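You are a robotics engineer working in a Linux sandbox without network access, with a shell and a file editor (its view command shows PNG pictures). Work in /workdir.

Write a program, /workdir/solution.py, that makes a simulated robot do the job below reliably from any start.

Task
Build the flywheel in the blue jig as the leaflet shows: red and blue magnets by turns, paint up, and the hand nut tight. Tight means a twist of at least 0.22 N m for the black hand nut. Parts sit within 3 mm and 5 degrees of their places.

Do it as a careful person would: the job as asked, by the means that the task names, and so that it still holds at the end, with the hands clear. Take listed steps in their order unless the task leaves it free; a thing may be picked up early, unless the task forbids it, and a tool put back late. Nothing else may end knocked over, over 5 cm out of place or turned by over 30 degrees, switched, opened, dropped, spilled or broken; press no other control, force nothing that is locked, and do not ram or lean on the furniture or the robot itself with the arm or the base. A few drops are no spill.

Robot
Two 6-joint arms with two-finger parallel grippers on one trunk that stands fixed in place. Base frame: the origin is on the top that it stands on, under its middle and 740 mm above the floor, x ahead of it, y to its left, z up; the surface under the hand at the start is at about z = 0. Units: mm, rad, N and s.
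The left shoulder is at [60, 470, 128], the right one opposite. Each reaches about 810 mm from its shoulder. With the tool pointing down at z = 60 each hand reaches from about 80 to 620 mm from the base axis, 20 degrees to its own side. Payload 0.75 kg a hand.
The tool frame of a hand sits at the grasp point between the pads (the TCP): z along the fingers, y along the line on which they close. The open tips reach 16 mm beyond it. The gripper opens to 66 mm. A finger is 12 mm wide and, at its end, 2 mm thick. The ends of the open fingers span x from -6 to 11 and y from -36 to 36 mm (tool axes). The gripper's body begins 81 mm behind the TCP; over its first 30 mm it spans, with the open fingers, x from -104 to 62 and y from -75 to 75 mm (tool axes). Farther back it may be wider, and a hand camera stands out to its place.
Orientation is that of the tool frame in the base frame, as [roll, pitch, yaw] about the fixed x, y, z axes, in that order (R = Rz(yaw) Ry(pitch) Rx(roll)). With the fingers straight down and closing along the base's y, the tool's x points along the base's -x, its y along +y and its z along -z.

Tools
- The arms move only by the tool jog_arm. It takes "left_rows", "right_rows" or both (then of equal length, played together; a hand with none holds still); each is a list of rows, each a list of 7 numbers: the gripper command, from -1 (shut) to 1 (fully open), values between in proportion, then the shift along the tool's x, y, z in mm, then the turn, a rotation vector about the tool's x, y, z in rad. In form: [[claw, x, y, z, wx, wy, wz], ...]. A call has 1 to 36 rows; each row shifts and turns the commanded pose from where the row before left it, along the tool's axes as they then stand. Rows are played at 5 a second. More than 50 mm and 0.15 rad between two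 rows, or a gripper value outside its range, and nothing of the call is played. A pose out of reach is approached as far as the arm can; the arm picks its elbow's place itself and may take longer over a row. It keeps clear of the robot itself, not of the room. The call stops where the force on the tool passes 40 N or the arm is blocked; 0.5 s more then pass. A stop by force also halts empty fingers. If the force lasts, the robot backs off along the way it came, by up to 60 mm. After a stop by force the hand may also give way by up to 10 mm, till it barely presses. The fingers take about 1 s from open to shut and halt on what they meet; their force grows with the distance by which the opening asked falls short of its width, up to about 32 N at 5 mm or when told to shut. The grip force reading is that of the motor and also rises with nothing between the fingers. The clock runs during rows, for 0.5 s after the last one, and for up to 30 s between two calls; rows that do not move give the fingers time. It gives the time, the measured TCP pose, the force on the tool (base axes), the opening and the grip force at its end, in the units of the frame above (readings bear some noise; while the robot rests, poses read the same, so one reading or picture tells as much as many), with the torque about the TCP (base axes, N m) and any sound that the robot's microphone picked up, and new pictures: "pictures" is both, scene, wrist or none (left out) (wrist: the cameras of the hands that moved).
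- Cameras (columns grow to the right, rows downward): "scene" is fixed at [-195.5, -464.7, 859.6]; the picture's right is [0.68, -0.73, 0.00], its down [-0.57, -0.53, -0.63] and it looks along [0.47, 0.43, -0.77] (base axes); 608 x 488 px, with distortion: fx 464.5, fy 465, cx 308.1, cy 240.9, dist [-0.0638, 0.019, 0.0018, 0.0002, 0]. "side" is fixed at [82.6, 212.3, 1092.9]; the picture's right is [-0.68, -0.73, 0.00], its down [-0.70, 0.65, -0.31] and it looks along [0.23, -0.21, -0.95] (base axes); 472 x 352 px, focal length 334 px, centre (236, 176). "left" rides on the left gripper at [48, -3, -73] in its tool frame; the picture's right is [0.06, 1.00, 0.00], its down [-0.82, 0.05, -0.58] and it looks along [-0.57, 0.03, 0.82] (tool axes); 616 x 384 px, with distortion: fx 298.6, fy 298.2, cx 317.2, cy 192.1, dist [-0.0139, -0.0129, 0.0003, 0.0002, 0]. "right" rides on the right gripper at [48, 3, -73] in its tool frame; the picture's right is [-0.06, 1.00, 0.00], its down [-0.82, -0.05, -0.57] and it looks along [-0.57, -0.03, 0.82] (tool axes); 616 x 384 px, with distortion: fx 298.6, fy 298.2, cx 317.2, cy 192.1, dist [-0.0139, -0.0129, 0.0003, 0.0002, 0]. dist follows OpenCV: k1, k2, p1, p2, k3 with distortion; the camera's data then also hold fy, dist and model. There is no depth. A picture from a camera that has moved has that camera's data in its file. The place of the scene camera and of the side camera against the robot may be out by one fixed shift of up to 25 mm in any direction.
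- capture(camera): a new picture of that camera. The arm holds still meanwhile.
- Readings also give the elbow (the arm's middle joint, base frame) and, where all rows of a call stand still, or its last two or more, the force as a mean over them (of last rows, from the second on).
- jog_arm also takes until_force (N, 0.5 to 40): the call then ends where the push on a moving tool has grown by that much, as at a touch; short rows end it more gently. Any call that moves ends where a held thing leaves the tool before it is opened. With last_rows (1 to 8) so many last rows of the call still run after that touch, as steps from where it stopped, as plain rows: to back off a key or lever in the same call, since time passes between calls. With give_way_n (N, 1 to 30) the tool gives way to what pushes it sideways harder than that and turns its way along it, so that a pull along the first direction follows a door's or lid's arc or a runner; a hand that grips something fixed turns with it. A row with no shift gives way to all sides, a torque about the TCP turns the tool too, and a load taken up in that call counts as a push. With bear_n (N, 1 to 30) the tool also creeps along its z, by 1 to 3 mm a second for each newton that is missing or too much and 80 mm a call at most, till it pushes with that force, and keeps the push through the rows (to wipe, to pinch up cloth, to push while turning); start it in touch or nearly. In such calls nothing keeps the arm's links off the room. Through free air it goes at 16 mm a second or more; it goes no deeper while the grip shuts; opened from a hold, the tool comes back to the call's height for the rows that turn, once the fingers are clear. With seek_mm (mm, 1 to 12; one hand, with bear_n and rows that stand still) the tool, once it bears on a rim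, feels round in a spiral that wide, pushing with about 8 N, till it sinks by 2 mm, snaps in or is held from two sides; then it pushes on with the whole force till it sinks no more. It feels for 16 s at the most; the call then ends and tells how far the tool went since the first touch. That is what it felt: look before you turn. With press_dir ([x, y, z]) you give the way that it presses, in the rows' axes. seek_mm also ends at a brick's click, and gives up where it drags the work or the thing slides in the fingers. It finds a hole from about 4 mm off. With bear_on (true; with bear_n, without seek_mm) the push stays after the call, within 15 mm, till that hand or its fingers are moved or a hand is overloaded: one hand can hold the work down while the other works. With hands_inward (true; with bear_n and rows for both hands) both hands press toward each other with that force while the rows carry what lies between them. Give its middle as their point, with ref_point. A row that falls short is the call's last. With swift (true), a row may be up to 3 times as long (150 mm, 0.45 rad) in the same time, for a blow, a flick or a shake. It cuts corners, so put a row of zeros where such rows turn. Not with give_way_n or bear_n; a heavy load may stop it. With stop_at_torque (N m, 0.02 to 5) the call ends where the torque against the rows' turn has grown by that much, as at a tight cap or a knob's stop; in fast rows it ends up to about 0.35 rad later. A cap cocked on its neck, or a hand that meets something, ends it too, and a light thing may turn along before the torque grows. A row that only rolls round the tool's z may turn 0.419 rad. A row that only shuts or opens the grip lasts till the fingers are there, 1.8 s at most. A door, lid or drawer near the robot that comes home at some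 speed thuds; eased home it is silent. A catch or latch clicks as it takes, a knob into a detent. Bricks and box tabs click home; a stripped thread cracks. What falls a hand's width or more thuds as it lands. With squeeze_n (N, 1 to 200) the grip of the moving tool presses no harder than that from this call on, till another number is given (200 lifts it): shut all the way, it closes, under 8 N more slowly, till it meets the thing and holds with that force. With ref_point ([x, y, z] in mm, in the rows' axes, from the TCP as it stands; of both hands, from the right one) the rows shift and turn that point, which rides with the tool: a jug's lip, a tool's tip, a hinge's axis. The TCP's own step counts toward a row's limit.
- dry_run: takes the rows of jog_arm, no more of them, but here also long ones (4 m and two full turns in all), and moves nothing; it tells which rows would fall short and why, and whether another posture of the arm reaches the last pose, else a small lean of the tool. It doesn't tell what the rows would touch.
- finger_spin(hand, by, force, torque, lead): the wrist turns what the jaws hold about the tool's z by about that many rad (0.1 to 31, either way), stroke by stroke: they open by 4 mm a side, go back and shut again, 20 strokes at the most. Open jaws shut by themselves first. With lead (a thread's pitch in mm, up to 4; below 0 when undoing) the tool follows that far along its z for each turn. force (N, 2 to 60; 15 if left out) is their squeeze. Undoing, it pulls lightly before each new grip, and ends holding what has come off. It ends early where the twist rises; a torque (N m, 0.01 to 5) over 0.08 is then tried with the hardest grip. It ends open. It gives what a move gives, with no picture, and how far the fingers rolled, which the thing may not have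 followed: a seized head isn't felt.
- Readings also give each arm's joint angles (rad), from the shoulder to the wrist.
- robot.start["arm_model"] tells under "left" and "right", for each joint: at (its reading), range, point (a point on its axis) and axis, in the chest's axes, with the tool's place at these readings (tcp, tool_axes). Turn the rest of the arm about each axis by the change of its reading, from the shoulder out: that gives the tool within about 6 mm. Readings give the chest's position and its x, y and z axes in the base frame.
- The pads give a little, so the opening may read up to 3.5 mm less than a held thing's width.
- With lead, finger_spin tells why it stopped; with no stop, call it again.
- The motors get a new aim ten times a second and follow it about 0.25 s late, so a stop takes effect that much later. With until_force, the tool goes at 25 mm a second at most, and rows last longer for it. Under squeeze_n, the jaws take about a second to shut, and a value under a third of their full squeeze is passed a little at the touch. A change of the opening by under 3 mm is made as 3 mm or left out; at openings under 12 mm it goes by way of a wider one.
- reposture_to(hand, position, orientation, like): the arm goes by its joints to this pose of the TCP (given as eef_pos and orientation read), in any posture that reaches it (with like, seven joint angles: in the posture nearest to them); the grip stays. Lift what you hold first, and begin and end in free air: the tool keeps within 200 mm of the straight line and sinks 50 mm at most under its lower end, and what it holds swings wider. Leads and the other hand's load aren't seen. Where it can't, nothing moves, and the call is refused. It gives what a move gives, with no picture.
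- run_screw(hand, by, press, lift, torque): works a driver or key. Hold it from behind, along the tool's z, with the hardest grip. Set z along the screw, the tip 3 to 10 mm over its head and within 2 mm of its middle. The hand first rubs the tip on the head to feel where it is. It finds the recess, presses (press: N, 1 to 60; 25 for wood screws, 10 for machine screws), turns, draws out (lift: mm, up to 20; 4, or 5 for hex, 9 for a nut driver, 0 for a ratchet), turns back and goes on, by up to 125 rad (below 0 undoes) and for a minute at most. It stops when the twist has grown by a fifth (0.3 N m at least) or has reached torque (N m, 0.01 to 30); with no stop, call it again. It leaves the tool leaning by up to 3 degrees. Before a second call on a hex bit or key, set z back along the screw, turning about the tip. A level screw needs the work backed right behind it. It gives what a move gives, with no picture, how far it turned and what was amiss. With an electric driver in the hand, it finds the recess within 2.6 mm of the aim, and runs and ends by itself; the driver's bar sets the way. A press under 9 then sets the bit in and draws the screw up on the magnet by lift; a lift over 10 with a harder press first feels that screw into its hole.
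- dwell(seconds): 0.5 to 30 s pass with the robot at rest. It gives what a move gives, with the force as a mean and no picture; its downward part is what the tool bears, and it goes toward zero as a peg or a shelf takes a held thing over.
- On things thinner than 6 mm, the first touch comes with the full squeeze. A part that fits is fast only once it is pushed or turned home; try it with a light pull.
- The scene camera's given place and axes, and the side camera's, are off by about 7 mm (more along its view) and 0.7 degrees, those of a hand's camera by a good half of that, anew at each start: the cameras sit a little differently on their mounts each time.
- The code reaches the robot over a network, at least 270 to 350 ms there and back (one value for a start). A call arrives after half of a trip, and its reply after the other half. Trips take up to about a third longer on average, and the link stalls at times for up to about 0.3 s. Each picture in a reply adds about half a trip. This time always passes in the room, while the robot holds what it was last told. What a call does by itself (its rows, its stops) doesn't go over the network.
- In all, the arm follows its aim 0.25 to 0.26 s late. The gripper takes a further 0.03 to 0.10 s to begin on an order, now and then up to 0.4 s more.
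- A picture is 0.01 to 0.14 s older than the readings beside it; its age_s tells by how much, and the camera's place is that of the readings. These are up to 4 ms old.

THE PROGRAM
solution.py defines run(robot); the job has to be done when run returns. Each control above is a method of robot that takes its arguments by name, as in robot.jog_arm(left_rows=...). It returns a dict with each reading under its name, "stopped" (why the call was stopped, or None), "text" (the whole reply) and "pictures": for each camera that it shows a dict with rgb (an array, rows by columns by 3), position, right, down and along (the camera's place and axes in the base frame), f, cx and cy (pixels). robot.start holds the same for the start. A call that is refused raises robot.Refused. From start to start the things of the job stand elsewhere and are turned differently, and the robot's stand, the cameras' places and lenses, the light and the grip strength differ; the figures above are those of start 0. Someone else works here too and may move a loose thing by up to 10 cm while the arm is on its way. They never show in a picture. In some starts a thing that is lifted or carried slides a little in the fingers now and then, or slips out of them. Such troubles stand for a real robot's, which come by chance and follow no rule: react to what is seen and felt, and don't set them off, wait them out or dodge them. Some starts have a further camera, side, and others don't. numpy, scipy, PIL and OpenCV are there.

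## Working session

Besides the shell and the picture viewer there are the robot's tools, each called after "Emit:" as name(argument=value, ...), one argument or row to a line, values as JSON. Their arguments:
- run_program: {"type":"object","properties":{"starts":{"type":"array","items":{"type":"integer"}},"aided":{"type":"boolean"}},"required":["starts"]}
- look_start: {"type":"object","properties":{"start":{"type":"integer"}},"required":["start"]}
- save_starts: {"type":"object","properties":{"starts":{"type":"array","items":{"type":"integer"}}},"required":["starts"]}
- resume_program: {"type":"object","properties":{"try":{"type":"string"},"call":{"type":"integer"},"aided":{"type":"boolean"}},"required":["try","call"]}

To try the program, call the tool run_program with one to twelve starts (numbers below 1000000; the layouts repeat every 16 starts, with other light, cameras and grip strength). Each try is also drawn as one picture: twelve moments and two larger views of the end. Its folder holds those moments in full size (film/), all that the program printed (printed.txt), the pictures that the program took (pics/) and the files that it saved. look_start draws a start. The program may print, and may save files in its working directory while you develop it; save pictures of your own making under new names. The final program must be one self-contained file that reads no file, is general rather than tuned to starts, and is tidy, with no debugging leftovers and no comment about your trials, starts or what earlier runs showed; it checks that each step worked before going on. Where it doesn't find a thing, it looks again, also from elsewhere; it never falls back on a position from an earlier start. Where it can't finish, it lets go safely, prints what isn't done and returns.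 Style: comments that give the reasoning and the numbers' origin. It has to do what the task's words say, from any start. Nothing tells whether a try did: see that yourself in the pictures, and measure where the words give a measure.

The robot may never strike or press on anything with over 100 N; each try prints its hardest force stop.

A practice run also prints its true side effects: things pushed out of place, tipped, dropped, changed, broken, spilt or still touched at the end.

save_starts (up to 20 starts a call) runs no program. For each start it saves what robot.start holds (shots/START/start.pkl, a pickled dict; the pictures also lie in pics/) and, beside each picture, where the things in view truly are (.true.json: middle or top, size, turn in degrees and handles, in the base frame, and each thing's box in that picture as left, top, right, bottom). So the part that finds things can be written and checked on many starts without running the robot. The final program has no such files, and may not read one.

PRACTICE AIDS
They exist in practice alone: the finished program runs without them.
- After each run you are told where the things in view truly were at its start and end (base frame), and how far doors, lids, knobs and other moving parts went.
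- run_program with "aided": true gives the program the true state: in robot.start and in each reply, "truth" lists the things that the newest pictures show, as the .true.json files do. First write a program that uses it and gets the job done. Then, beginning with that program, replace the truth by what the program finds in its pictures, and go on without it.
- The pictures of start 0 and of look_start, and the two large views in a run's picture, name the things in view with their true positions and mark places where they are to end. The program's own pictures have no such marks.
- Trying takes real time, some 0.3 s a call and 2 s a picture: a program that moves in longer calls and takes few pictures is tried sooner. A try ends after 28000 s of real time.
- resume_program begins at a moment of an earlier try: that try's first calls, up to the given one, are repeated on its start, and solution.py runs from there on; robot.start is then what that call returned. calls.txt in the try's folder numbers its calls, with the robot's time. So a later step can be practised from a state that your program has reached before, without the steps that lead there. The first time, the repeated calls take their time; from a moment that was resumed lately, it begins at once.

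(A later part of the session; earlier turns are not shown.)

```bash
cd /workdir; cat src/a_geometry.py src/b_shapes.py src/f_parts.py
```

```text
"""Builds the flywheel in the blue jig.

The arms are soft and their readings are degrees off, while the parts fit with
under half a millimetre of play. So everything is measured with the hand
cameras, by fitting edge models of the parts, and the same fits calibrate the
arms as the work goes on. Each part is found, looked at, gripped, measured in
the fingers, set in, and checked in its seat before the next is begun.

Units are mm and rad. A pose is a 4 x 4 matrix; most functions take stacks.
"""
from contextlib import contextmanager, suppress
from copy import copy
from dataclasses import dataclass
from functools import cached_property
from itertools import islice

import cv2
import numpy as np
from scipy.linalg import block_diag
from scipy.spatial.transform import Rotation

DEG = np.pi / 180
UP = np.array([0., 0., 1.])


# ---------------------------------------------------------------- geometry

def rot(axis, angle):
    """Turn about the x (0), y (1) or z (2) axis."""
    angle = np.asarray(angle, float)
    M = np.tile(np.eye(4), angle.shape + (1, 1))
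    i, j = (axis + 1) % 3, (axis + 2) % 3
    M[..., i, i] = M[..., j, j] = np.cos(angle)
    M[..., j, i] = np.sin(angle)
    M[..., i, j] = -M[..., j, i]
    return M


def shift(x=0., y=0., z=0.):
    p = np.stack(np.broadcast_arrays(x, y, z), -1)
    M = np.tile(np.eye(4), p.shape[:-1] + (1, 1))
    M[..., :3, 3] = p
    return M


def inverse(M):
    out = M.copy()
    out[..., :3, :3] = M[..., :3, :3].swapaxes(-1, -2)
    out[..., :3, 3:] = -out[..., :3, :3] @ M[..., :3, 3:]
    return out


def apply(M, points):
    """Points (3 or n x 3) carried by a pose or by each of a stack of poses."""
    points = np.asarray(points, float)
    if points.ndim == 1:
        return M[..., :3, :3] @ points + M[..., :3, 3]
    return points @ M[..., :3, :3].swapaxes(-1, -2) + M[..., None, :3, 3]


def norm(v):
    return np.linalg.norm(v, axis=-1)


def unit(v):
    return v / (norm(v)[..., None] + 1e-12)


def nudged(M, d, about=(0, 0, 0)):
    """M shifted by d[:3] and turned by d[3:], in outer axes, about its own point `about`."""
    out = np.eye(4)
    out[:3, :3] = Rotation.from_rotvec(d[3:]).as_matrix() @ M[:3, :3]
    out[:3, 3] = apply(M, about) + d[:3] - out[:3, :3] @ about
    return out


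def difference(A, B, about=(0, 0, 0)):
    """The nudge that takes A to B."""
    turn = Rotation.from_matrix(B[..., :3, :3] @ A[..., :3, :3].swapaxes(-1, -2))
    return np.concatenate([apply(B, about) - apply(A, about), turn.as_rotvec()], -1)


def tilt(M):
    return np.arccos(np.clip(M[..., 2, 2], -1, 1))


def heading(M):
    """Turn about the vertical of a pose that is roughly upright."""
    return np.arctan2(M[..., 1, 0] - M[..., 0, 1], M[..., 0, 0] + M[..., 1, 1])


def wrapped(angle, period=2 * np.pi):
    return (angle + period / 2) % period - period / 2


def spread(across, along, lean, turn):
    """Standard deviations of a pose: across and along z (mm), lean and turn about z (degrees)."""
    return np.array([across, across, along, lean * DEG, lean * DEG, turn * DEG], float)


def grid(*axes):
    return np.stack(np.meshgrid(*axes, indexing="ij"), -1).reshape(-1, len(axes))


def downward(yaw, pitch):
    """Tool turned fingers down; with yaw 0 its camera looks ahead, and pitch lifts the tips ahead."""
    return rot(2, yaw) @ rot(1, np.pi - np.asarray(pitch))


# -------------------------------------------------------------- kinematics
# Link lengths and joint ranges are those of robot.start["arm_model"].

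SIDE = {"left": 1, "right": -1}
SHOULDER = {hand: np.array([60., 470. * side, 128.]) for hand, side in SIDE.items()}
AXES = (2, 1, 1, 2, 1, 2)
LINKS = shift(*np.array([[0, 0, 0], [0, 0, 0], [59.55, 0, 300], [0, 0, 200], [0, 0, 100], [0, 0, 200]]).T)
UPPER_ARM, ELBOW_OFFSET = np.hypot(59.55, 300), np.arctan2(59.55, 300)
FOREARM, HAND_LENGTH = 300., 200.
# The wrist's pitch is kept positive and off its singularity, so that there is one posture per pose.
JOINT_LOW = np.array([-3.054, -1.815, ELBOW_OFFSET + .1, -1.9, .15, -3.054])
JOINT_HIGH = np.array([3.054, 1.222, 3.107, 1.9, 2.199, 3.054])


def joint_frames(hand, q):
    """The frame of each joint, from the shoulder out. The last is the tool's."""
    M, frames = shift(*SHOULDER[hand]), []
    for j in range(6):
        M = M @ LINKS[j] @ rot(AXES[j], q[..., j])
        frames.append(M)
    return np.stack(frames, -3)


def forward(hand, q):
    return joint_frames(hand, q)[..., 5, :, :]


def two_links(r, z):
    """Shoulder and elbow angles, elbow up, for a wrist r out and z up from the shoulder."""
    bend = np.arccos(np.clip((r * r + z * z - UPPER_ARM ** 2 - FOREARM ** 2) / (2 * UPPER_ARM * FOREARM), -1, 1))
    lead = np.arctan2(FOREARM * np.sin(bend), UPPER_ARM + FOREARM * np.cos(bend))
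    return np.arctan2(r, z) - lead - ELBOW_OFFSET, bend + ELBOW_OFFSET


def solve_joints(hand, M):
    wrist = M[..., :3, 3] - HAND_LENGTH * M[..., :3, 2] - SHOULDER[hand]
    q1 = np.arctan2(wrist[..., 1], wrist[..., 0])
    q2, q3 = two_links(norm(wrist[..., :2]), wrist[..., 2])
    W = rot(1, -q2 - q3) @ rot(2, -q1) @ M
    return np.stack([q1, q2, q3, np.arctan2(W[..., 1, 2], W[..., 0, 2]), tilt(W),
                     np.arctan2(W[..., 2, 1], -W[..., 2, 0])], -1)


def joint_margin(q):
    """How far the joints are from their limits; negative where the pose is out of reach."""
    return np.minimum(q - JOINT_LOW, JOINT_HIGH - q).min(-1)


def to_polar(q):
    """Joints as wrist bearing, radius and height plus three hand angles. Moves that are
    straight in these keep the hand upright and in reach, and never wind the wrist."""
    upper, fore = q[..., 1] + ELBOW_OFFSET, q[..., 1] + q[..., 2]
    return np.stack([q[..., 0], UPPER_ARM * np.sin(upper) + FOREARM * np.sin(fore),
                     UPPER_ARM * np.cos(upper) + FOREARM * np.cos(fore),
                     q[..., 3], fore + q[..., 4], q[..., 5]], -1)


def from_polar(c):
    q2, q3 = two_links(c[..., 1], c[..., 2])
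    return np.stack([c[..., 0], q2, q3, c[..., 3], c[..., 4] - q2 - q3, c[..., 5]], -1)


# Rough masses (kg) of such an arm's links, each with its joint and its middle in that joint's frame.
MASSES = ((1, (30, 0, 206), .8), (2, (0, 0, 105), .32), (3, (0, 0, 50), .41),
          (4, (0, 0, 40), .11), (5, (-15, 0, -115), .75))


def joint_axes(frames):
    return np.stack([frames[..., j, :3, AXES[j]] for j in range(6)], -2)


def jacobian(hand, q):
    """The tool's nudge for a turn of each joint."""
    frames = joint_frames(hand, q)
    axes = joint_axes(frames)
    return np.c_[np.cross(axes, frames[5, :3, 3] - frames[:, :3, 3]), axes].T


def weight_torques(hand, q, masses=MASSES):
    """What the arm's own weight, or a load, puts on each joint, in N m. Sag and friction grow with it."""
    frames = joint_frames(hand, q)
    axes, torques = joint_axes(frames), np.zeros(q.shape)
    for link, middle, mass in masses:
        lever = apply(frames[..., link, :, :], middle)[..., None, :] - frames[..., :3, 3]
        turning = lever[..., 0] * axes[..., 1] - lever[..., 1] * axes[..., 0]
        torques += 9.81e-3 * mass * turning * (np.arange(6) <= link)
    return torques


# ------------------------------------------------------------------ shapes
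# All sizes were measured by fitting these models to close-ups from several sides.
# A part's origin is the middle of its underside, as it sits in the flywheel.

ANY_RADIUS = (0, 0, -1e4, 1e4)


def tube(r0, r1, z0, z1, x=0., y=0., cuts=()):
    """A solid is up to six planes (normal, offset) and a ring (middle, inner and outer radius)."""
    return [(0, 0, -1, -z0), (0, 0, 1, z1), *cuts], (x, y, r0 or -1e4, r1)


def block(x0, x1, y0, y1, z0, z1, place=np.eye(4)):
    normals = np.vstack([-np.eye(3), np.eye(3)]) @ place[:3, :3].T
    return np.c_[normals, np.array([-x0, -y0, -z0, x1, y1, z1]) + normals @ place[:3, 3]], ANY_RADIUS


def arc(r, z, x=0., y=0., span=(0, 2 * np.pi), step=3.):
    """Edges are rows of a point and the edge's direction there."""
    n = max(3, round(r * (span[1] - span[0]) / step))
    a = span[0] + (span[1] - span[0]) * (np.arange(n) + .5) / n
    return np.c_[x + r * np.cos(a), y + r * np.sin(a), np.full(n, z), -np.sin(a), np.cos(a), np.zeros(n)]


def line(a, b, step=3.):
    a, b = np.array(a, float), np.array(b, float)
    n = max(2, round(norm(b - a) / step))
    return np.c_[a + np.outer((np.arange(n) + .5) / n, b - a), np.tile(unit(b - a), (n, 1))]


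def rectangle(x0, x1, y0, y1, z, step=4.):
    corners = [(x0, y0, z), (x1, y0, z), (x1, y1, z), (x0, y1, z)]
    return np.vstack([line(corners[i - 1], corners[i], step) for i in range(4)])


def carried(M, edges):
    return np.c_[apply(M, edges[:, :3]), edges[:, 3:] @ M[:3, :3].T]


def repeated(edges, n, first=0.):
    return np.vstack([carried(rot(2, first + 2 * np.pi * k / n), edges) for k in range(n)])


class Shape:
    """Solids (for hiding and for collisions), sharp edges, and spots of known colour on the surface. The
    outlines of barrels (r, z0, z1) depend on the eye; so do those of brims (r, z), where a barrel tapers off."""

    def __init__(self, solids, edges=(), barrels=(), spots=None, brims=()):
        self.planes = np.tile([0, 0, 1, 1e4], (len(solids), 6, 1))
        for planes, (given, _) in zip(self.planes, solids):
            planes[:len(given)] = np.array(given) / norm(np.array(given)[:, :3])[:, None]
        self.rings = np.array([ring for _, ring in solids], float)
        self.edges = np.vstack([np.zeros((0, 6)), *edges])
        self.barrels, self.brims = barrels, brims
        self.spots = {colour: np.array(points, float)[:, :3] for colour, points in (spots or {}).items()}
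        points = self.edges[:, :3] if len(self.edges) else np.zeros((1, 3))
        self.corners, self.middle = points, (points.min(0) + points.max(0)) / 2
        self.radius = norm(points - self.middle).max() if len(self.edges) else np.inf

    @cached_property
    def bound(self):
        """The radius of a ball about the middle that holds all of it."""
        return max(self.radius, norm(self.corners - self.middle).max())

    @cached_property
    def filled(self):
        """The same without its bores."""
        shape = copy(self)
        shape.rings = np.c_[self.rings[:, :2], np.full(len(self.rings), -1e4), self.rings[:, 3]]
        return shape

    def marked(self, edges):
        """The same with these edges alone."""
        shape = copy(self)
        shape.edges, shape.barrels, shape.spots = edges, (), {}
        return shape

    def outline(self, eye):
        edges = [self.edges]
        for r, z0, z1 in self.barrels:
            half = np.arccos(min(r / (norm(eye[:2]) + 1e-9), 1))
            if half > .3:
                side = line((r, 0, z0), (r, 0, z1), max(1.2, r / 12))
                edges += [carried(rot(2, np.arctan2(eye[1], eye[0]) + a), side) for a in (-half, half)]
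        if norm(eye[:2]) < .7 * eye[2]:
            edges += [arc(r, z, step=1) for r, z in self.brims]
        return np.vstack(edges)

    def distance(self, points):
        """Lower bound on the distance to the shape; negative inside it."""
        flat = points.reshape(-1, 3)
        best = np.full(len(flat), np.inf)
        for planes, (x, y, r0, r1) in zip(self.planes, self.rings):
            d = (planes[:, :3] @ flat.T - planes[:, 3:]).max(0)
            r = np.hypot(flat[:, 0] - x, flat[:, 1] - y)
            best = np.minimum(best, np.maximum(d, np.maximum(r - r1, r0 - r)))
        return best.reshape(points.shape[:-1])

    def hides(self, points, eye, skin=.12):
        """Whether the shape, less a skin so that it spares its own edges, lies between point and eye."""
        rays = eye - points
        room = self.planes[..., 3:] - skin - self.planes[..., :3] @ points.T
        rate = self.planes[..., :3] @ rays.T + 1e-9
        t = room / rate
        enter = np.maximum(np.where(rate < 0, t, 0).max(1), 0)
        leave = np.minimum(np.where(rate > 0, t, 1).min(1), 1)
        start = points[:, :2] - self.rings[:, None, :2]
        a, b, c = (rays[:, :2] ** 2).sum(-1) + 1e-9, (start * rays[:, :2]).sum(-1), (start ** 2).sum(-1)
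        first, last, least = (np.sqrt(abs(a * t * t + 2 * b * t + c))
                              for t in (enter, leave, np.clip(-b / a, enter, leave)))
        return ((enter < leave) & (least < self.rings[:, 3:] - skin)
                & (np.maximum(first, last) > self.rings[:, 2:3] + skin)).any(0)


def rivet_holes(r, z):
    return repeated(arc(r, z, 27, step=1.8), 6, 30 * DEG)


PLATE_TOP, DISC_TOP, SHAFT_TOP, STUD_TOP = 14., 30., 57., 86.5
JIG = Shape(
    [block(-80, 80, -80, 80, 0, PLATE_TOP), tube(0, 59.1, 0, DISC_TOP), tube(0, 12.8, 0, DISC_TOP + 3),
     tube(0, 8.5, 0, SHAFT_TOP - 2), tube(0, 4, 0, STUD_TOP - 1), tube(0, 3, 0, STUD_TOP),
     block(-11.2, 0, -2, 2, 0, DISC_TOP + 21)],
    [rectangle(-79.9, 79.9, -79.9, 79.9, PLATE_TOP, 6), arc(59.1, DISC_TOP, step=4), rivet_holes(3.8, DISC_TOP),
     arc(3, STUD_TOP, step=1.5)],
    [(4, SHAFT_TOP + 3, STUD_TOP - 2)],
    spots={"blue": np.vstack([rectangle(-72, 72, -72, 72, PLATE_TOP, 24), repeated(arc(78, PLATE_TOP, span=(.6, 1), step=10), 4)])})
JIG.corners = np.vstack([JIG.corners, grid([-80, 80], [-80, 80], [0]), (0, 0, STUD_TOP)])

PIN_HOLES = repeated(arc(2.45, 4, 39.2, step=1), 2)
CUP = Shape(
    [tube(52.2, 55.5, 0, 32), tube(53.6, 55, 0, 34), tube(13.4, 55.5, 0, 4)],
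    [arc(55.3, 33.3, step=5), arc(53.4, 34, step=7), arc(55.3, .5, step=9), arc(13.4, 4), rivet_holes(3.4, 4), PIN_HOLES],
    [(55.5, 3, 31)], {"brass": np.vstack([arc(20, 4, step=12), arc(46, 4, step=20), arc(55.5, 17, step=20)])})

KEYWAY = np.vstack([line((-8.8, y, 24), (-11.7, y, 24), .7) for y in (-2.4, 2.4)] + [line((-11.7, -2.2, 24), (-11.7, 2.2, 24), .7)])
HUB = Shape(
    [tube(8.83, 36, 0, 5), tube(8.83, 15.45, 0, 24)],
    [arc(36.2, 5, step=4), arc(36.2, 0, step=5), rivet_holes(3.3, 5), arc(15.45, 24),
     arc(8.83, 24, span=(-2.85, 2.85), step=2), KEYWAY],
    [(15.45, 8, 23)], {"grey": np.vstack([arc(33, 5, step=14), arc(13.5, 24, step=10)])})

RIVET = Shape(
    [tube(0, 5.5, 17.5, 21.3), tube(0, 4.9, 17.5, 22), tube(0, 3, 4, 18), tube(0, 1.7, 0, 18)],
    [arc(4.9, 22, step=1.1), arc(5.5, 17.5, step=1.5), arc(1.7, 0, step=2)],
    [(5.5, 17.7, 21), (3, 4, 17.5)], brims=[(3, 4)])

# The cage's ribs have a roof each, whose ridge is level with the rim. One solid makes two opposite ribs.
RIB = np.vstack([line((45.5, 0, 26), (51.4, 0, 26), 2)] + [line((51.4, s, 21.5), (51.4, y, z), step)
                                                          for s in (-2.4, 2.4) for y, z, step in ((s, 3, 4), (0, 26, 2))])
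RIB_FACES = np.array([(0, s, rise, top) for s in (-1, 1) for rise, top in ((0, 2.4), (.53, 13.8))])
CAGE = Shape(
    [tube(42.6, 44.6, 0, 25), tube(43, 44, 0, 26), tube(42.6, 51.4, 0, 1.2)]
    + [tube(43, 51.4, 0, 26, cuts=RIB_FACES @ rot(2, (22.5 + 45 * k) * DEG)) for k in range(4)],
    [arc(51.4, 1.2, step=5), arc(44.1, 26, step=4), arc(42.9, 26, step=4), arc(42.6, 0, step=5), repeated(RIB, 8, 22.5 * DEG)],
< truncated lines 354-364 >
...ter) for z in (0, 11, 24)]
    spots = {colour: [arc(POCKET_RADIUS, 24, x, span=(-.9 * a, .9 * a), step=4)], "black": []}
    for name, z in ((colour, 20), (colour, 15), ("black", 7), ("black", 3)):
        spots[name] += [arc(r, z, x, span=(-.9 * a, .9 * a), step=6) for r in (inner, outer)]
    spots["black"].append(arc(POCKET_RADIUS, 0, x, span=(-.9 * a, .9 * a), step=4))
    for end in (-a, a):
        face = [line((inner, 0, z), (outer, 0, z), 2) for z in (0, 11, 24)]
        face += [line((r, 0, 0), (r, 0, 24), 2.5) for r in (inner, outer)]
        edges.append(carried(shift(x) @ rot(2, end), np.vstack(face)))
    ends = [(-np.sin(a), s * np.cos(a), 0, POCKET_RADIUS * np.sin(a)) for s in (-1, 1)]
    return Shape([tube(inner, outer, 0, 24, x, cuts=ends)], edges, spots={c: np.vstack(p) for c, p in spots.items()})


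LINER = Shape(
    [tube(40, 42, 0, 15), tube(40.4, 47.5, 14.5, 16)],
    [arc(47.5, 15.6, step=4), arc(40.4, 16, step=4), arc(40, 0, step=5), arc(41.6, 0, step=5)], [(42, 3, 13)])

BAR_END = np.arcsin(12 / 50.5)
BAR = Shape(
    [tube(4.4, 50.5, 0, 12, cuts=[(0, -1, 0, 12), (0, 1, 0, 12)])],
    [arc(4.4, z, step=1.5) for z in (0, 12)]
    + [repeated(np.vstack([line((-49, 12, z), (49, 12, z), 4), arc(50.5, z, span=(-BAR_END, BAR_END), step=2)]), 2)
       for z in (0, 12)],
    spots={"orange": np.vstack([rectangle(-45, 45, -8, 8, z, 12) for z in (0, 12)] + [rectangle(-49, 49, -12, 12, 6, 12)])})

# The nut's knob is a disc with six lobes, the first along x, over a brass boss.
NUT_RADIUS = 18.3
NUT = Shape(
    [tube(4.3, 15, 8, 22), tube(4, 8.5, 0, 9)]
    + [block(10, NUT_RADIUS - .3, -4, 4, 8, 22, rot(2, 60 * k * DEG)) for k in range(6)],
    [arc(4.3, 22, step=2), arc(8.5, 0)]
    + [repeated(arc(NUT_RADIUS, z, span=(-13 * DEG, 13 * DEG), step=1.8), 6) for z in (8, 22)]
    + [repeated(arc(6.55, z, 21.55, span=(130 * DEG, 230 * DEG), step=2), 6, 30 * DEG) for z in (8, 22)],
    spots={"black": np.vstack([arc(8, 22, step=8), arc(13, 22, step=8), arc(13, 8, step=8),
                               repeated(line((NUT_RADIUS, 0, 11), (NUT_RADIUS, 0, 19), 4), 6)])})


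def rack_shape(half_x, half_y, openings):
    """A tray with a flange at each end that is screwed down in its corners."""
    ends, top = half_x + 17.7, RACK_TOP
    shape = Shape([block(-half_x, half_x, -half_y, half_y, 0, top), block(-ends, ends, -half_y, half_y, 0, FLANGE_TOP)],
                  [rectangle(-half_x, half_x, -half_y, half_y, top, 6), rectangle(-ends, ends, -half_y, half_y, FLANGE_TOP, 8),
                   *openings])
    shape.screws = np.c_[grid([9.5 - ends, ends - 9.5], [9 - half_y, half_y - 9]), np.full(4, FLANGE_TOP + 1)]
    return shape


RACK_TOP, FLANGE_TOP = 14., 5.
SLOTS, SOCKETS = grid([-63, -21, 21, 63], [-28, 28]), grid([-40, 0, 40], [-18, 18])
MAGNET_RACK = rack_shape(75, 52, [rectangle(x - 4.5, x + 4.5, y - 17.1, y + 17.1, RACK_TOP, 5) for x, y in SLOTS])
RIVET_RACK = rack_shape(52.1, 30, [arc(3.2, RACK_TOP, x, y, step=1.8) for x, y in SOCKETS])


def leaflet_shape(lean=30 * DEG, half=210., height=310.):
    """The board on its wedge; the origin is the middle of its foot, x points away from the reader.
    Its marks are the frame, the panels' lines and the dark blue jigs in the last two panels."""
    board = rot(1, lean)

    def strokes(*corners):
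        return carried(board, np.vstack([line((0, *a), (0, *b), 7) for a, b in zip(corners, corners[1:])]))

    edges = [strokes((half, 185), (half, 0), (-half, 0), (-half, 185)), strokes((-5.4, 36), (-68.7, 13.4), (-96.5, 60)),
             strokes((-118, 11.4), (-186.7, 11.4), (-186.7, 80), (-118, 80), (-118, 11.4))]
    edges += [strokes((y, 7), (y, 181)) for y in (-101, 0, 101)] + [strokes((-202, z), (202, z)) for z in (94, 181)]
    blue = np.vstack([grid([0], [-124, -181], [18, 31, 60, 74]), [(0, -20, 37), (0, -64, 22), (0, -78, 41), (0, -88, 57)]])
    wedge = [(0, 0, -1, 0), (0, 0, 1, height * np.cos(lean)), (1, 0, 0, 190), (0, 1, 0, half), (0, -1, 0, half),
             (-np.cos(lean), 0, np.sin(lean), 0)]
    shape = Shape([(wedge, ANY_RADIUS)], edges, spots={"blue": apply(board, blue)})
    shape.corners = np.vstack([apply(board, grid([0], [-half, half], [0, height])), grid([190], [-half, half], [0])])
    return shape


LEAFLET = leaflet_shape()

# Fingers, in the tool frame: where the pads end, and how the faces slope back from there.
TIP, PAD_NEAR, PAD_FAR, TIP_THICKNESS = 14.6, 9.1, -.9, 1.63
NEAR_SLOPE, FAR_SLOPE, OUTER_SLOPE, INNER_SLOPE = .197, .36, .457, .1
PAD_MIDDLE = (PAD_NEAR + PAD_FAR) / 2
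FULL_OPENING = 66.


def finger_point(opening, side, near, outer, back):
    """A point `back` mm from the tip; `near` (the camera's side) and `outer` run from 0 to 1 across the blade."""
    x = near * (PAD_NEAR + NEAR_SLOPE * back) + (1 - near) * (PAD_FAR - FAR_SLOPE * back)
    y = outer * (TIP_THICKNESS + OUTER_SLOPE * back) + (1 - outer) * INNER_SLOPE * back
    return np.stack([x, side * (opening / 2 - .12 + y), TIP - back], -1)


def finger_shape(opening):
    solids, edges, y = [], [], opening / 2 - .12
    for s in (-1, 1):
        solids.append(([(0, 0, 1, TIP), (0, 0, -1, 66), (1, 0, NEAR_SLOPE, PAD_NEAR + NEAR_SLOPE * TIP),
                        (-1, 0, FAR_SLOPE, FAR_SLOPE * TIP - PAD_FAR), (0, -s, -INNER_SLOPE, -y - INNER_SLOPE * TIP),
                        (0, s, OUTER_SLOPE, y + TIP_THICKNESS + OUTER_SLOPE * TIP)], ANY_RADIUS))
        solids.append(block(-40, 27.5, *sorted((s * (y + 5), s * (y + 60))), -66, -36))  # the finger's root
        edges += [line(finger_point(opening, s, 0, 0, 0), finger_point(opening, s, 1, 0, 0), 1),
                  line(finger_point(opening, s, 0, 0, 0), finger_point(opening, s, 0, 0, 45), 2),
                  line(finger_point(opening, s, 1, 1, 0), finger_point(opening, s, 1, 1, 35), 2)]
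    return Shape(solids, edges)


def finger_hulls(opening):
    """Corners of convex bodies round what the camera sees of the fingers: a blade and a root each."""
    for side in (-1, 1):
        yield finger_point(opening, side, *grid([0, 1], [0, 1], [0, 66]).T)
        yield np.vstack([grid([-30, 27.5], side * (opening / 2 + np.array([8, 60])), [-55, -36]),
                         [finger_point(opening, side, near, 1, 28) for near in (0, 1)]])


def hand_points(opening):
    """Points all over the hand, for collisions. The body is a cross of the fingers' rail and
    the cameras' brackets, which spans what the robot's description says."""
    backs = [0, 2.5, 5, 8, 12, 16, 21, 27, 34, 42, 52, 66]
    blades = finger_point(opening, *grid([-1, 1], [0, .33, .67, 1], [0, 1], backs).T)
    roots = grid([-40, -18, 5, 27.5], np.outer([-1, 1], opening / 2 + np.array([6, 24, 42])).ravel(), [-36, -58])
    rail, brackets = grid([-24, 0, 24], range(-75, 76, 25), [-81, -115]), grid([-104, -78, -50, 45, 62], [-30, 0, 30], [-81, -115])
    housings = np.vstack([grid([-135, -80], [-25, 25], [-112, -150]), grid([35, 66], [-22, 22], [-62])])
    wrist = grid([-45, 0, 45], [-45, 0, 45], [-160, -200, -240])
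    return np.vstack([blades, roots, rail, brackets, housings, wrist])


# ------------------------------------------------------------------- parts

def turns(n, period=2 * np.pi):
    return rot(2, np.arange(n) * period / n)


@dataclass
class Hold:
    """A way to grip: the point between the pads and the closing line's azimuths, in the part's frame;
    the width there, and how far below that point the tips reach."""
    point: tuple
    width: float
    dip: float
    azimuths: tuple = (0, 180)
    round_axis: bool = False  # the point goes round with the azimuth
    seats: bool = True  # the part can be set in with this hold
    cost: float = 0.
    spins: bool = False  # the part has to sit on the tool's own axis
    lean: float = 0.  # of the closing line, in degrees

    @property
    def tips(self):
        """By how many degrees the part may tip about the tool's x. A ring that hangs by
        its wall pries the jaws apart, and a part that is gripped askew may settle on the pads."""
        return np.arange(-12, 13, 3) if self.round_axis else np.unique([0, self.lean / 2, self.lean])


@dataclass(eq=False)
class Kind:
    """A sort of part. The heights are those over its seat."""
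    name: str
    shape: Shape
    tint: str  # the colour to search for, if it has one
    symmetry: int  # how many turns make it look and fit the same
    holds: list
    mass: float  # kg, from the arm's sag
    hover: float  # the part and the fingers are clear of everything
    entry: float  # it meets its tight fit
    drop: float = 0.  # it is let go
    tumbled: tuple = ()  # the ways it can lie, other than upright
    mark: np.ndarray = None  # the few edges that tell its sixths of a turn apart
    tops: np.ndarray = None  # points at which it can be pressed home
    patience: int = 12  # how often it is tried in its fit before it is gripped anew

    @property
    def large(self):
        return bool(self.shape.radius > 30)

    def rise(self, pose):
        """How high the highest point of its underside is, in a pose that is about upright."""
        return (apply(pose, self.shape.corners)[:, 2] - self.shape.corners[:, 2]).max()

    def looks(self, step, attitude=None):
        """Poses about the vertical through its middle that cover the ways it can look, `step` mm apart at its rim."""
        symmetry = self.symmetry if attitude is None else 1
        count = 1 if symmetry == ROUND else int(np.clip(2 * np.pi / symmetry * self.shape.radius / step, 3, 72))
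        attitude = np.eye(4) if attitude is None else attitude
        lowest = apply(attitude, self.shape.corners)[:, 2].min()
        return turns(count, 2 * np.pi / symmetry) @ shift(*-apply(attitude, self.shape.middle)[:2], -lowest) @ attitude

    def leaning(self, pose, angles=(10, 20)):
        """The pose tipped every way by these angles (degrees), with its lowest point kept as high as it is."""
        poses = np.array([nudged(pose, np.r_[0, 0, 0, a * DEG * axis], self.shape.middle) for a in angles for axis in ring_of(1, 0, 8)])
        lowest = apply(poses, self.shape.corners)[..., 2].min(1)
        return shift(z=apply(pose, self.shape.corners)[:, 2].min() - lowest) @ poses

    def turned(self, sighting, pose):
        """The pose turned by the sixths that put the part's mark where the picture shows it."""
        if self.mark is None:
            return pose
        sighting = copy(sighting)
        sighting.members = [(self.shape.marked(self.mark), np.eye(4))]
        log("     marks", np.array([sighting.slide(p, .1)[0] for p in pose @ turns(6)]), level=2)  #DEV
        return max(pose @ turns(6), key=lambda turned: sighting.slide(turned, .1)[0])


ROUND, ALL_ROUND, NOTCHES = 24, range(0, 360, 15), range(30, 360, 60)


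def wall_holds(radius, z, width, dip, azimuths=ALL_ROUND):
    """Holds on a ring's wall, with the camera on either side."""
    return [Hold((radius * s, 0, z), width, dip, tuple(a + 90 - 90 * s for a in azimuths), round_axis=True) for s in (1, -1)]


def ring_of(radius, z, count, first=0.):
    return apply(rot(2, first * DEG) @ turns(count), (radius, 0, z))


def magnet_kind(colour):
    # The outer finger can't enter the cup, so a magnet is held by its top and falls the last half of its height.
    return Kind(colour + " magnet", magnet_shape(colour), colour, 1,
                [Hold((0, 0, 20.5), 6.2, 3.5), Hold((.3, 0, 14), 32.7, 5, (90, 270), seats=False, cost=1)],
                mass=.03, hover=42, entry=28.5, drop=13, tumbled=tuple(rot(1, np.array([90, -90, 180]) * DEG)),
                tops=ring_of(-.5, 24, 1))


KINDS = {kind.name: kind for kind in (
    Kind("cup", CUP, "brass", 2, wall_holds(53.85, 17, 3.3, 7), mass=.57, hover=66, entry=5.7, mark=PIN_HOLES,
         tops=ring_of(27, 4, 6)),
    Kind("cage", CAGE, "green", 8, wall_holds(43.6, 22, 2, 3.5, range(0, 360, 45)), mass=.02, hover=45, entry=30, drop=5,
         tops=ring_of(43.6, 26, 8, 22.5)),
    # The bar is too long to be gripped end to end, so one that lies across the far end of the reach is gripped askew.
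    Kind("bar", BAR, "orange", 2, [Hold((x, 0, 7), 24, 4, (90, 270), cost=abs(x) / 15) for x in (0, -20, 20)]
         + [Hold((0, 0, 8), 24.5, 4, (90, 270), seats=False, cost=3, lean=lean) for lean in (-14, 14)],
         mass=.08, hover=38, entry=24, tops=ring_of(22, 12, 2)),
    magnet_kind("red"), magnet_kind("blue"),
    Kind("hub", HUB, "grey", 1, [Hold((0, 0, 16), 31, 6, ALL_ROUND)], mass=.22, hover=62, entry=23, mark=KEYWAY,
         tops=ring_of(28, 5, 6)),
    Kind("nut", NUT, "black", 6, [Hold((0, 0, 17), 34.5, 8, NOTCHES, spins=True), Hold((0, 0, 17), 34.5, 7, NOTCHES, seats=False)],
         mass=.03, hover=26, entry=10.7, drop=8),
    Kind("liner", LINER, None, ROUND, wall_holds(43.75, 15.2, 7.4, 2.5), mass=.02, hover=32, entry=14.5, drop=4,
         tops=ring_of(44, 16, 12)),
    Kind("rivet", RIVET, None, ROUND, [Hold((0, 0, 19.5), 11, 4.5, ALL_ROUND)], mass=.01, hover=34, entry=17, drop=4,
         tumbled=tuple(rot(1, np.array([80, 180]) * DEG)), tops=ring_of(0, 22, 1), patience=6))}


@dataclass(eq=False)
class Part:
    """`pose` is in the base frame for a loose part, in the jig's for a seated one, and in the tool's for a held one."""
    kind: Kind
    pose: np.ndarray
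    likeness: float = 1.
    tries: int = 0  # at taking it up
    hold: Hold = None  # while it is held
    misses: int = 0  # at setting it in with this hold, or at finding it in its seat
    shunned: tuple = ()  # grips or views that have been tried
    seat: np.ndarray = None  # where the leaflet has it, once it is over its seat or in it
    firm: bool = False  # it has been felt to be home, or tight
    checked: bool = False  # it has been seen to be

    def middle(self):
        return apply(self.pose, self.kind.shape.middle)

    def corners(self):
        return apply(self.pose, self.kind.shape.corners)

    def settle(self, pose):
        """Notes where in its play a part sits in its seat."""
        self.pose = shift(*pose[:2, 3], self.seat[2, 3]) @ rot(2, heading(pose))


@dataclass
class Step:
    """A step of the leaflet: a kind of part, its seats in the jig's frame, and the part that guides them."""
    name: str
    seats: np.ndarray
    guide: str = None


POCKETS = turns(8) @ shift(POCKET_RADIUS, 0, DISC_TOP + 5.5)
STEPS = [
    Step("cup", shift(z=[DISC_TOP])),
    Step("hub", shift(z=[DISC_TOP + 4])),
    # Opposite holes come first, as two rivets then line up the rest.
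    Step("rivet", rot(2, np.array([90, 270, 30, 210, 150, 330]) * DEG) @ shift(27, 0, DISC_TOP - 8), "hub"),
    Step("cage", shift(z=[DISC_TOP + 4]), "cup"),
    Step("red magnet", POCKETS[0::2], "cage"),
    Step("blue magnet", POCKETS[1::2], "cage"),
    Step("liner", shift(z=[DISC_TOP + 15.5]), "cage"),
    Step("bar", shift(z=[DISC_TOP + 31.8]) @ rot(2, 90 * DEG)),
    Step("nut", shift(z=[DISC_TOP + 43.8]))]
```

```bash
cd /workdir; cat src/i_job.py | sed -n 1,380p
```

```text
# --------------------------------------------------------------------- job

# Paces in mm a row: an empty hand, a laden one, near things, and into a fit.
BRISK, LADEN, NEAR, GENTLE = 46, 32, 14, 6
# Where a part is tried, aside of where its fit seems to be (mm). The fits' mouths catch it
# from 0.7 to 1.5 mm off, and the arm lands about 0.7 mm from its aim.
PECKS = np.vstack([np.zeros((3, 2)), ring_of(1, 0, 6)[[0, 3, 1, 4, 2, 5], :2], np.zeros((3, 2))])
# The nut's thread (mm a turn), and the wrist's range for a stroke.
LEAD, STROKE_START, STROKE_END = 1.25, -2.25, 2.75
# The twist to reach, in N m: the 0.22 that is asked for, the wrist's friction of up to 0.15, and a margin.
TIGHT = .55


class Worker:
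    """Moves and looks with one arm at a time, while the other waits out of the way."""

    def __init__(self, robot):
        self.robot, self.rig = robot, Rig(robot)
        self.bench = Bench(self.rig.calibration)
        self.planner = Planner(self.rig.calibration, self.bench)
        self.hand, self.parked = "left", set()
        self.held = None
        self.gripped = None  # the held part's fit when it was last seen to move in the fingers

    @property
    def arm(self):
        return self.rig.arms[self.hand]

    def tool(self):
        return self.rig.tool(self.hand)

    def move(self, poses, pace, **options):
        self.rig.straight(self.hand, poses, pace, **options)

    def travel(self, goal, opening=None, look=False):
        points = swept_points(max(self.arm.opening, opening or 0), self.held)
        path = self.planner.route(self.hand, self.tool(), goal, points)
        self.parked.discard(self.hand)
        self.rig.follow(self.hand, path, LADEN if self.held else BRISK, opening, look)

    def withdraw(self):
        """Rises straight up till the hand, with its fingers open, and its load are over all that is near."""
        tool, points = self.tool(), swept_points(FULL_OPENING, self.held)
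        tops = [apply(pose, shape.corners)[:, 2].max() for shape, pose in self.bench.obstacles()
                if shape.distance(apply(inverse(pose), tool[:3, 3] * (1, 1, 0) + UP)) < 40]
        level = min(max(tops, default=0), STUD_TOP + 10) + 12
        self.rig.follow(self.hand, self.planner.raised(self.hand, tool, points, max(level, 40)), NEAR)

    def park(self):
        """Before its own shoulder a hand is beyond the other's reach."""
        if self.hand not in self.parked:
            self.travel(shift(*SHOULDER[self.hand][:2]) @ shift(240, 0, 200) @ downward(0, 0), FULL_OPENING)
            self.parked.add(self.hand)

    def use(self, hand):
        if hand != self.hand:
            self.park()
            self.hand = hand

    def look_at(self, points, distance, like=None, **wishes):
        like = self.tool() if like is None else like
        tool = self.planner.view_pose(self.hand, np.reshape(points, (-1, 3)), distance, like, **wishes)
        if tool is None:
            raise Trouble("there is no place to look from")
        self.travel(tool, FULL_OPENING, look=True)
        return self.rig.view

    def sweep(self, hand, points, weights, height, least):
        """Yields views of the table, each time the one that shows most of the weighted points for the way
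        to it, till none shows `least`. What has been seen loses its weight."""
        self.use(hand)
        picture, tools = self.rig.look(hand).picture, self.planner.lookouts(hand, height)
        cameras = tools @ self.rig.calibration.mount(hand)
        local = apply(inverse(cameras), points)
        uv = picture.pixels(local)
        # A rivet can be made out from up to 130 mm farther than straight below the camera.
        shown = (picture.inside(uv, 20) & (sample(cv2.erode(picture.free, np.ones((25, 25))), uv) > 0)
                 & (norm(local) < height + 200) & (local[..., 2] > 0))
        joints = self.rig.calibration.joints(hand, tools)
        while True:
            gains = shown @ weights
            best = (gains / (1.5 + (abs(joints - self.arm.q) * (2, 2, 2, 1, 1, 1)).max(1))).argmax()
            if gains[best] < least:
                return
            with suppress(Trouble):
                self.travel(tools[best], FULL_OPENING, look=True)
                weights[shown[best]] *= .5 * self.bench.hidden(points[shown[best]], cameras[best, :3, 3]) + .03
                yield self.rig.view
            shown[best] = False


class Surveyor(Worker):
    """Finds the jig, calibrates the arms on it and finds the parts."""

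    def find_jig(self):
        pictures = self.robot.start["pictures"]
        for hand in SIDE:
            if not self.rig.place_camera(hand, pictures[hand]):
                self.use(hand)
                self.park()
                self.rig.place_camera(hand, self.rig.look(hand).data)
        fixed = [name for name in ("scene", "side") if name in pictures]
        support, pose = max((self.bench.spot_jig(Picture(pictures[name])) for name in fixed), key=lambda f: f[0])
        if support < .6:
            for hand in SIDE:
                self.use(hand)
                self.park()
            support, pose = max((self.bench.spot_jig(Picture(self.robot.capture(camera=name)["pictures"][name]))
                                 for name in fixed), key=lambda f: f[0])
        if support < .5:
            raise Defeat("the jig wasn't found")
        self.bench.add_fixture("jig", JIG, pose)

    def calibrate(self, hand, turns_and_pitches):
        """Views of the jig with the wrist turned and pitched in several ways tell the joints' errors apart."""
        self.use(hand)
        views, good = [], 0
        for count, (turn, pitch) in enumerate(np.array(turns_and_pitches * 2) * DEG):
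            if count >= len(turns_and_pitches) and good > 2:
                break
            middle = apply(self.bench.jig(), JIG.middle)
            bearing = np.arctan2(*(middle - SHOULDER[hand])[1::-1])
            with suppress(Trouble):
                views.append(self.look_at(middle, 210, downward(bearing + turn, pitch)))
                good += self.bench.measure(views[-1], "jig")
        if good < 2:
            raise Defeat(f"the {hand} arm couldn't be calibrated")
        return views

    def table_points(self):
        points = apply(self.bench.jig(), grid(*(np.arange(*ends, 30) for ends in AREA.T), [10]))
        return points[clearance(shift(*points.T), np.zeros((1, 4)), self.bench.furniture(), -50) > 0]

    def survey(self):
        bench = self.bench
        self.find_jig()
        views = self.calibrate("right", [(0, -5), (50, 25), (110, 0), (-40, 20), (-100, 0)])
        for aside in (0, -90, 90):
            if bench.leaflet is None:
                with suppress(Trouble):
                    views.append(self.look_at(apply(bench.jig(), (185, aside, 20)), 300, downward(0, 25 * DEG)))
                    bench.find_leaflet(views[-1:])
        points = self.table_points()
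        weights = np.ones(len(points))
        for hand in ("right", "left"):
            if hand == "left":
                views += self.calibrate("left", [(0, 0), (-60, 10), (60, 10)])
            for view in self.sweep(hand, points, weights, 170, 9):
                bench.measure(view, "jig")
                views.append(view)
            if hand == "right":
                for name, shape in (("magnet rack", MAGNET_RACK), ("rivet rack", RIVET_RACK)):
                    bench.find_rack(views, name, shape)
                    for view in views if name in bench.fixtures else ():
                        bench.measure(view, name)
                        view.picture.forget()
        self.rig.calibration.fix("jig")
        log("survey", len(views), "views; jig", pose_text(bench.jig()), [(n, pose_text(inverse(bench.jig()) @ p)) for n, p in zip("mr", [p for _, p in bench.racks()])], "leaflet", None if bench.leaflet is None else pose_text(inverse(bench.jig()) @ bench.leaflet))  #DEV
        for kind in KINDS.values():
            bench.scan(views, kind, sum(len(step.seats) for step in STEPS if step.name == kind.name))
        log_parts(self)  #DEV

    def refit(self, view, part, poses, reach, lean=1, turn=6):
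        """The best fit of a loose part from these poses. Far from the jig the calibration may be out by
        some mm in height, which the apparent size of the large parts shows."""
        kind = part.kind
        sighting = view.update().sighting(kind.shape, self.bench.screens(part.middle(), part))
        pose = sighting.search(poses, reach)[0][1]
        fit = sighting.best(shift(z=[-3, 0, 3] if kind.large else [0]) @ pose, 4, spread(2, 1 + kind.large, lean, turn))
        if turn > 2:
            fit.pose = kind.turned(sighting, fit.pose)
        log("   fit", kind.name, "%.2f = %.2f %.2f, %.2f" % (fit.mark, fit.likeness, fit.support, fit.seen), pose_text(fit.pose), pose_text(difference(part.pose, fit.pose, kind.shape.middle)))  #DEV
        snap("fit %s t%.0f" % (kind.name, tilt(fit.pose) / DEG), sighting, fit.pose)  #DEV
        return fit

    def guesses(self, view, part):
        """Yields a fit for each way that a part may rest, the usual ones first, with how much it counts."""
        kind, fits = part.kind, []
        reach = 14 + .2 * kind.shape.radius
        for attitude in (None, *kind.tumbled):
            for poses in self.bench.standings(kind, part.middle(), attitude):
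                fits.append(self.refit(view, part, poses, reach))
                yield fits[-1], 1 if attitude is None else .9
        fits.append(self.refit(view, part, [part.pose], reach))
        yield fits[-1], .85
        for fit in sorted(fits, key=lambda f: -f.mark)[:2]:
            yield self.refit(view, part, kind.leaning(fit.pose), 8, lean=5), .8

    def examine(self, part, like=None):
        """Looks closely at a loose part and fits it anew; returns whether it is there. Where one
        view leaves a doubt, a second one settles it, as a wrong guess has the wrong parallax."""
        distance, guesses = 125 + part.kind.shape.radius, []
        view = self.look_at(part.middle(), distance, like, but=part)
        for fit, weight in self.guesses(view, part):
            if weight == 1 and fit.mark > .45:
                part.pose, part.likeness = fit.pose, 1 + fit.mark
                return True
            guesses.append((fit.mark * weight, weight, fit.pose))
        guesses = sorted(guesses, key=lambda guess: -guess[0])[:4]
        if guesses[0][0] < .12:
            return False
        middle = apply(guesses[0][2], part.kind.shape.middle)
        view = self.look_at(middle, distance, but=part, slant=25 * DEG, unlike=[view.picture.pose])
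        fits = [self.refit(view, part, [pose], 2.5, 1 if weight > .8 else 3, 2) for _, weight, pose in guesses]
        marks = [np.sqrt(first * fit.mark * weight) for (first, weight, _), fit in zip(guesses, fits)]
        log("   marks", np.array(marks))  #DEV
        if max(marks) > .2:
            part.pose, part.likeness = fits[np.argmax(marks)].pose, 1 + max(marks)
        return max(marks) > .2

    def confirm(self, parts):
        """Takes the first of these finds that a closer look bears out into the list of loose parts."""
        for part in parts:
            log("  found", part.kind.name, "%.2f" % part.likeness, pose_text(part.pose))  #DEV
            with suppress(Trouble):
                if self.examine(part):
                    self.bench.loose.append(part)
                    return True
            self.bench.mistaken.append(part)
        return False

    def search(self, kind, near, radius):
        """Searches the table within about that radius of a point for one more part of the kind."""
        log("SEARCH", kind.name, near, radius)  #DEV
        points, bench = self.table_points(), self.bench
        weights = np.exp(-.5 * (norm(points - near) / radius) ** 4)
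        for hand in sorted(SIDE, key=lambda hand: norm(SHOULDER[hand] - near) - 200 * (hand == self.hand)):
            views, candidates = [], []
            for view in self.sweep(hand, points, weights, 130, 1.5) if weights.sum() > 6 else ():
                views.append(view)
                new = bench.candidates(view, kind, thorough=True)
                candidates += new
                if self.confirm(bench.judge(kind, [c for c in new if c[0] > .58], views)[:1]):
                    return True
            if self.confirm(bench.judge(kind, candidates, views)[:2 + len(views) // 4]):
                return True
        return False


class Handler(Surveyor):
    """Takes parts up and puts them down."""

    def sense(self, anew=False):
        """The held part's fit in the newest picture, and whether it has slid or swung in the fingers.
        What lies behind it has edges too, so only a clearly better fit counts as such a change."""
        held, kind = self.held, self.held.kind
        sighting = self.rig.view.update().in_hand(kind.shape, self.bench.screens(apply(self.tool(), held.middle())))
        loose = np.array([1, .3, 1, (2 + 2 * kind.large) * DEG, 3 * DEG, 3 * DEG])
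        fit, changed = sighting.refine(held.pose, loose if anew else loose / 2, self.gripped.pose, COARSE[3:]), anew
        if anew or fit.support < self.gripped.support - .1:
            changes = grid(range(-12, 13, 4), held.hold.tips, [0])
            if fit.support < .5:  # it may have slid, or swung far round between the pads
                swings = range(-6, 7, 6) if held.hold.round_axis else range(-78, 79, 6)
                changes = np.vstack([changes, grid(swings, held.hold.tips, [0, 5])])
            pads = shift(PAD_MIDDLE, 0, TIP - 3)
            other = sighting.best([pads @ shift(z=z) @ rot(1, a * DEG) @ rot(0, b * DEG) @ inverse(pads) @ held.pose
                                   for a, b, z in changes], 4, loose)
            log("    searched %.2f %.0f vs %.2f %.0f" % (other.support, other.evidence, fit.support, fit.evidence), pose_text(difference(held.pose, other.pose, kind.shape.middle)), level=2)  #DEV
            if other.evidence > fit.evidence + 6 and other.support > fit.support + .05:
                fit, changed = other, True
        log("   feel %.2f %.2f" % (fit.support, fit.seen), pose_text(difference(held.pose, fit.pose, kind.shape.middle)), "*" * changed)  #DEV
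        snap("feel " + kind.name, sighting, fit.pose)  #DEV
        return (fit, changed) if fit.support > .35 else (Fit(held.pose), False)

    def feel(self, anew=False):
        """Notes how the held part, hanging free, sits in the fingers."""
        fit, changed = self.sense(anew)
        self.held.pose = fit.pose
        if changed:
            self.gripped = fit

    def closes_on(self, hold):
        """Shuts the fingers. The pads give, so the opening may read up to 3.5 mm short."""
        width = self.rig.grip(self.hand, 0)
        log("   grip %.1f of %.1f" % (width, hold.width))  #DEV
        return max(hold.width - 4.5, .8) < width < hold.width + 3

    def pick(self, part, plan):
        kind, grasp = part.kind, part.pose @ plan.grip
        part.shunned += (grasp,)
        rise = part.corners()[:, 2].max() + 10 - apply(grasp, hand_points(plan.opening))[:, 2].min()
        self.travel(shift(z=rise) @ grasp, plan.opening, look=True)
        fit = self.refit(self.rig.view, part, [part.pose], 5, turn=2)
        if fit.mark < .1:
            raise Trouble(f"the {kind.name} has gone")
        part.pose = fit.pose
        grasp = part.pose @ plan.grip
        self.move([shift(z=rise - 4) @ grasp, grasp], NEAR, touching=True)
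        for allowed in (1.3, 2):
            miss = difference(self.tool(), grasp, (0, 0, TIP))[:3]
            log("   at", miss)  #DEV
            if norm(miss) > 5:
                raise Trouble("the fingers met something")
            if norm(miss) > allowed:
                self.move(grasp, NEAR, touching=True)
        if not self.closes_on(plan.hold):
            part.misses += 1
            raise Trouble(f"the fingers didn't close on the {kind.name}")
        # The pads centre the part along their closing line.
        in_hand = inverse(self.tool()) @ part.pose
        in_hand = shift(y=(inverse(plan.grip) - in_hand)[1] @ np.r_[plan.grip[:3, 3], 1]) @ in_hand
        self.bench.loose.remove(part)
        self.held, self.gripped = Part(kind, in_hand, tries=part.tries, hold=plan.hold), Fit(in_hand, np.ones(1))
        self.arm.load = [(5, self.held.middle(), kind.mass)]
        self.move(shift(z=28) @ self.tool(), NEAR, look=True)
        self.feel(anew=True)

    def release(self, extra=0.):
        opening, self.held, self.arm.load = self.held.hold.width + RELEASE + .5 + extra, None, []
        self.rig.grip(self.hand, opening)
        self.withdraw()

    def aim(self, pose):
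        """The tool's pose that puts the held part there."""
        return pose @ inverse(self.held.pose)

    def put_down(self, pose):
        held = self.held
        self.travel(self.aim(shift(z=15) @ pose), look=True)
        self.feel()
        # Aiming a little too low makes sure that the part stands before it is let go; a small one would swing.
        self.move([self.aim(shift(z=z) @ pose) for z in (8, -2 if held.kind.large else -.5)], GENTLE, touching=True)
        log("   put down", pose_text(difference(pose, self.tool() @ held.pose)))  #DEV
        self.bench.loose.append(Part(held.kind, shift(*(self.tool() @ held.pose - pose)[:2, 3]) @ pose, 2, held.tries))
        self.release(10)

    def lay_down(self):
        """Puts the held part on a free place: upright, else on its side, else as it hangs in the fingers."""
        held, kind = self.held, self.held.kind
        for attitude in (None, *kind.tumbled[:2]):
            for plan in self.planner.stagings(self.hand, held, attitude):
                return self.put_down(plan.spot)
        for spot in self.planner.free_spots([self.hand], kind.shape.bound + 15):
            tool = downward(np.arctan2(*(spot - SHOULDER[self.hand])[1::-1]), 0)
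            lowest = apply(tool, np.vstack([held.corners(), hand_points(0)]))[:, 2].min()
            return self.put_down(shift(*(spot - apply(tool, held.middle()))[:2], 1 - lowest) @ tool @ held.pose)
        raise Defeat(f"there is no room to put the {kind.name} down")


class Fitter(Handler):
    """Sets parts into the jig and checks them there."""

    def sight_jig(self, but=None):
        """Where the jig is by the newest picture, for the arm as it stands now, and what else may hide things in it."""
        view, bench = self.rig.view.update(), self.bench
        screens = [(self.held.kind.shape, view.tool @ self.held.pose)] if self.held else []
        sighting, fit = bench.sight(view, "jig", screens + ([(but.kind.shape, bench.jig() @ but.pose)] if but else []), but)
        log("   jig %.2f %.2f" % (fit.support, fit.seen), pose_text(difference(bench.jig(), fit.pose, (0, 0, 45))))  #DEV
        snap("jig", sighting, fit.pose)  #DEV
        return fit.pose if fit.support > .4 else bench.jig()

    def in_jig(self, jig, part):
        """A part that has been set in, as the newest picture shows it in the frame of that pose of the jig."""
        view = self.rig.view
        screens = [(self.held.kind.shape, inverse(jig) @ view.tool @ self.held.pose)] if self.held else []
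        return Sighting(view.picture, inverse(jig) @ view.picture.pose, part.kind.shape, self.bench.assembly(part) + screens)

    def sight_seat(self, step):
        """Measures the held part, the jig, and the part that guides the held one, which has some play and
        may have been pushed round. Returns the jig's pose."""
        self.feel()
        jig, guide = self.sight_jig(), self.bench.guide(step)
        if guide:
            sighting = self.in_jig(jig, guide)
            fit = sighting.refine(guide.pose, spread(.15, .3, .05, 1), tolerances=COARSE[4:])
            log("   guide %.2f %.2f" % (fit.support, fit.seen), pose_text(difference(guide.seat, fit.pose)))  #DEV
            snap("guide", sighting, fit.pose)  #DEV
            if fit.support > .45:
                guide.settle(fit.pose)
        return jig

    def release_height(self, place):
        """How far over its seat the held part is when the fingers can go no deeper."""
        heights = np.arange(0, self.held.kind.entry - 2, .5)
        rooms = clearance(self.aim(shift(z=heights) @ place), swept_points(self.held.hold.width + RELEASE), self.bench.built())
        return heights[np.argmax(rooms >= min(1, rooms.max()))]

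    def approach(self, place):
```

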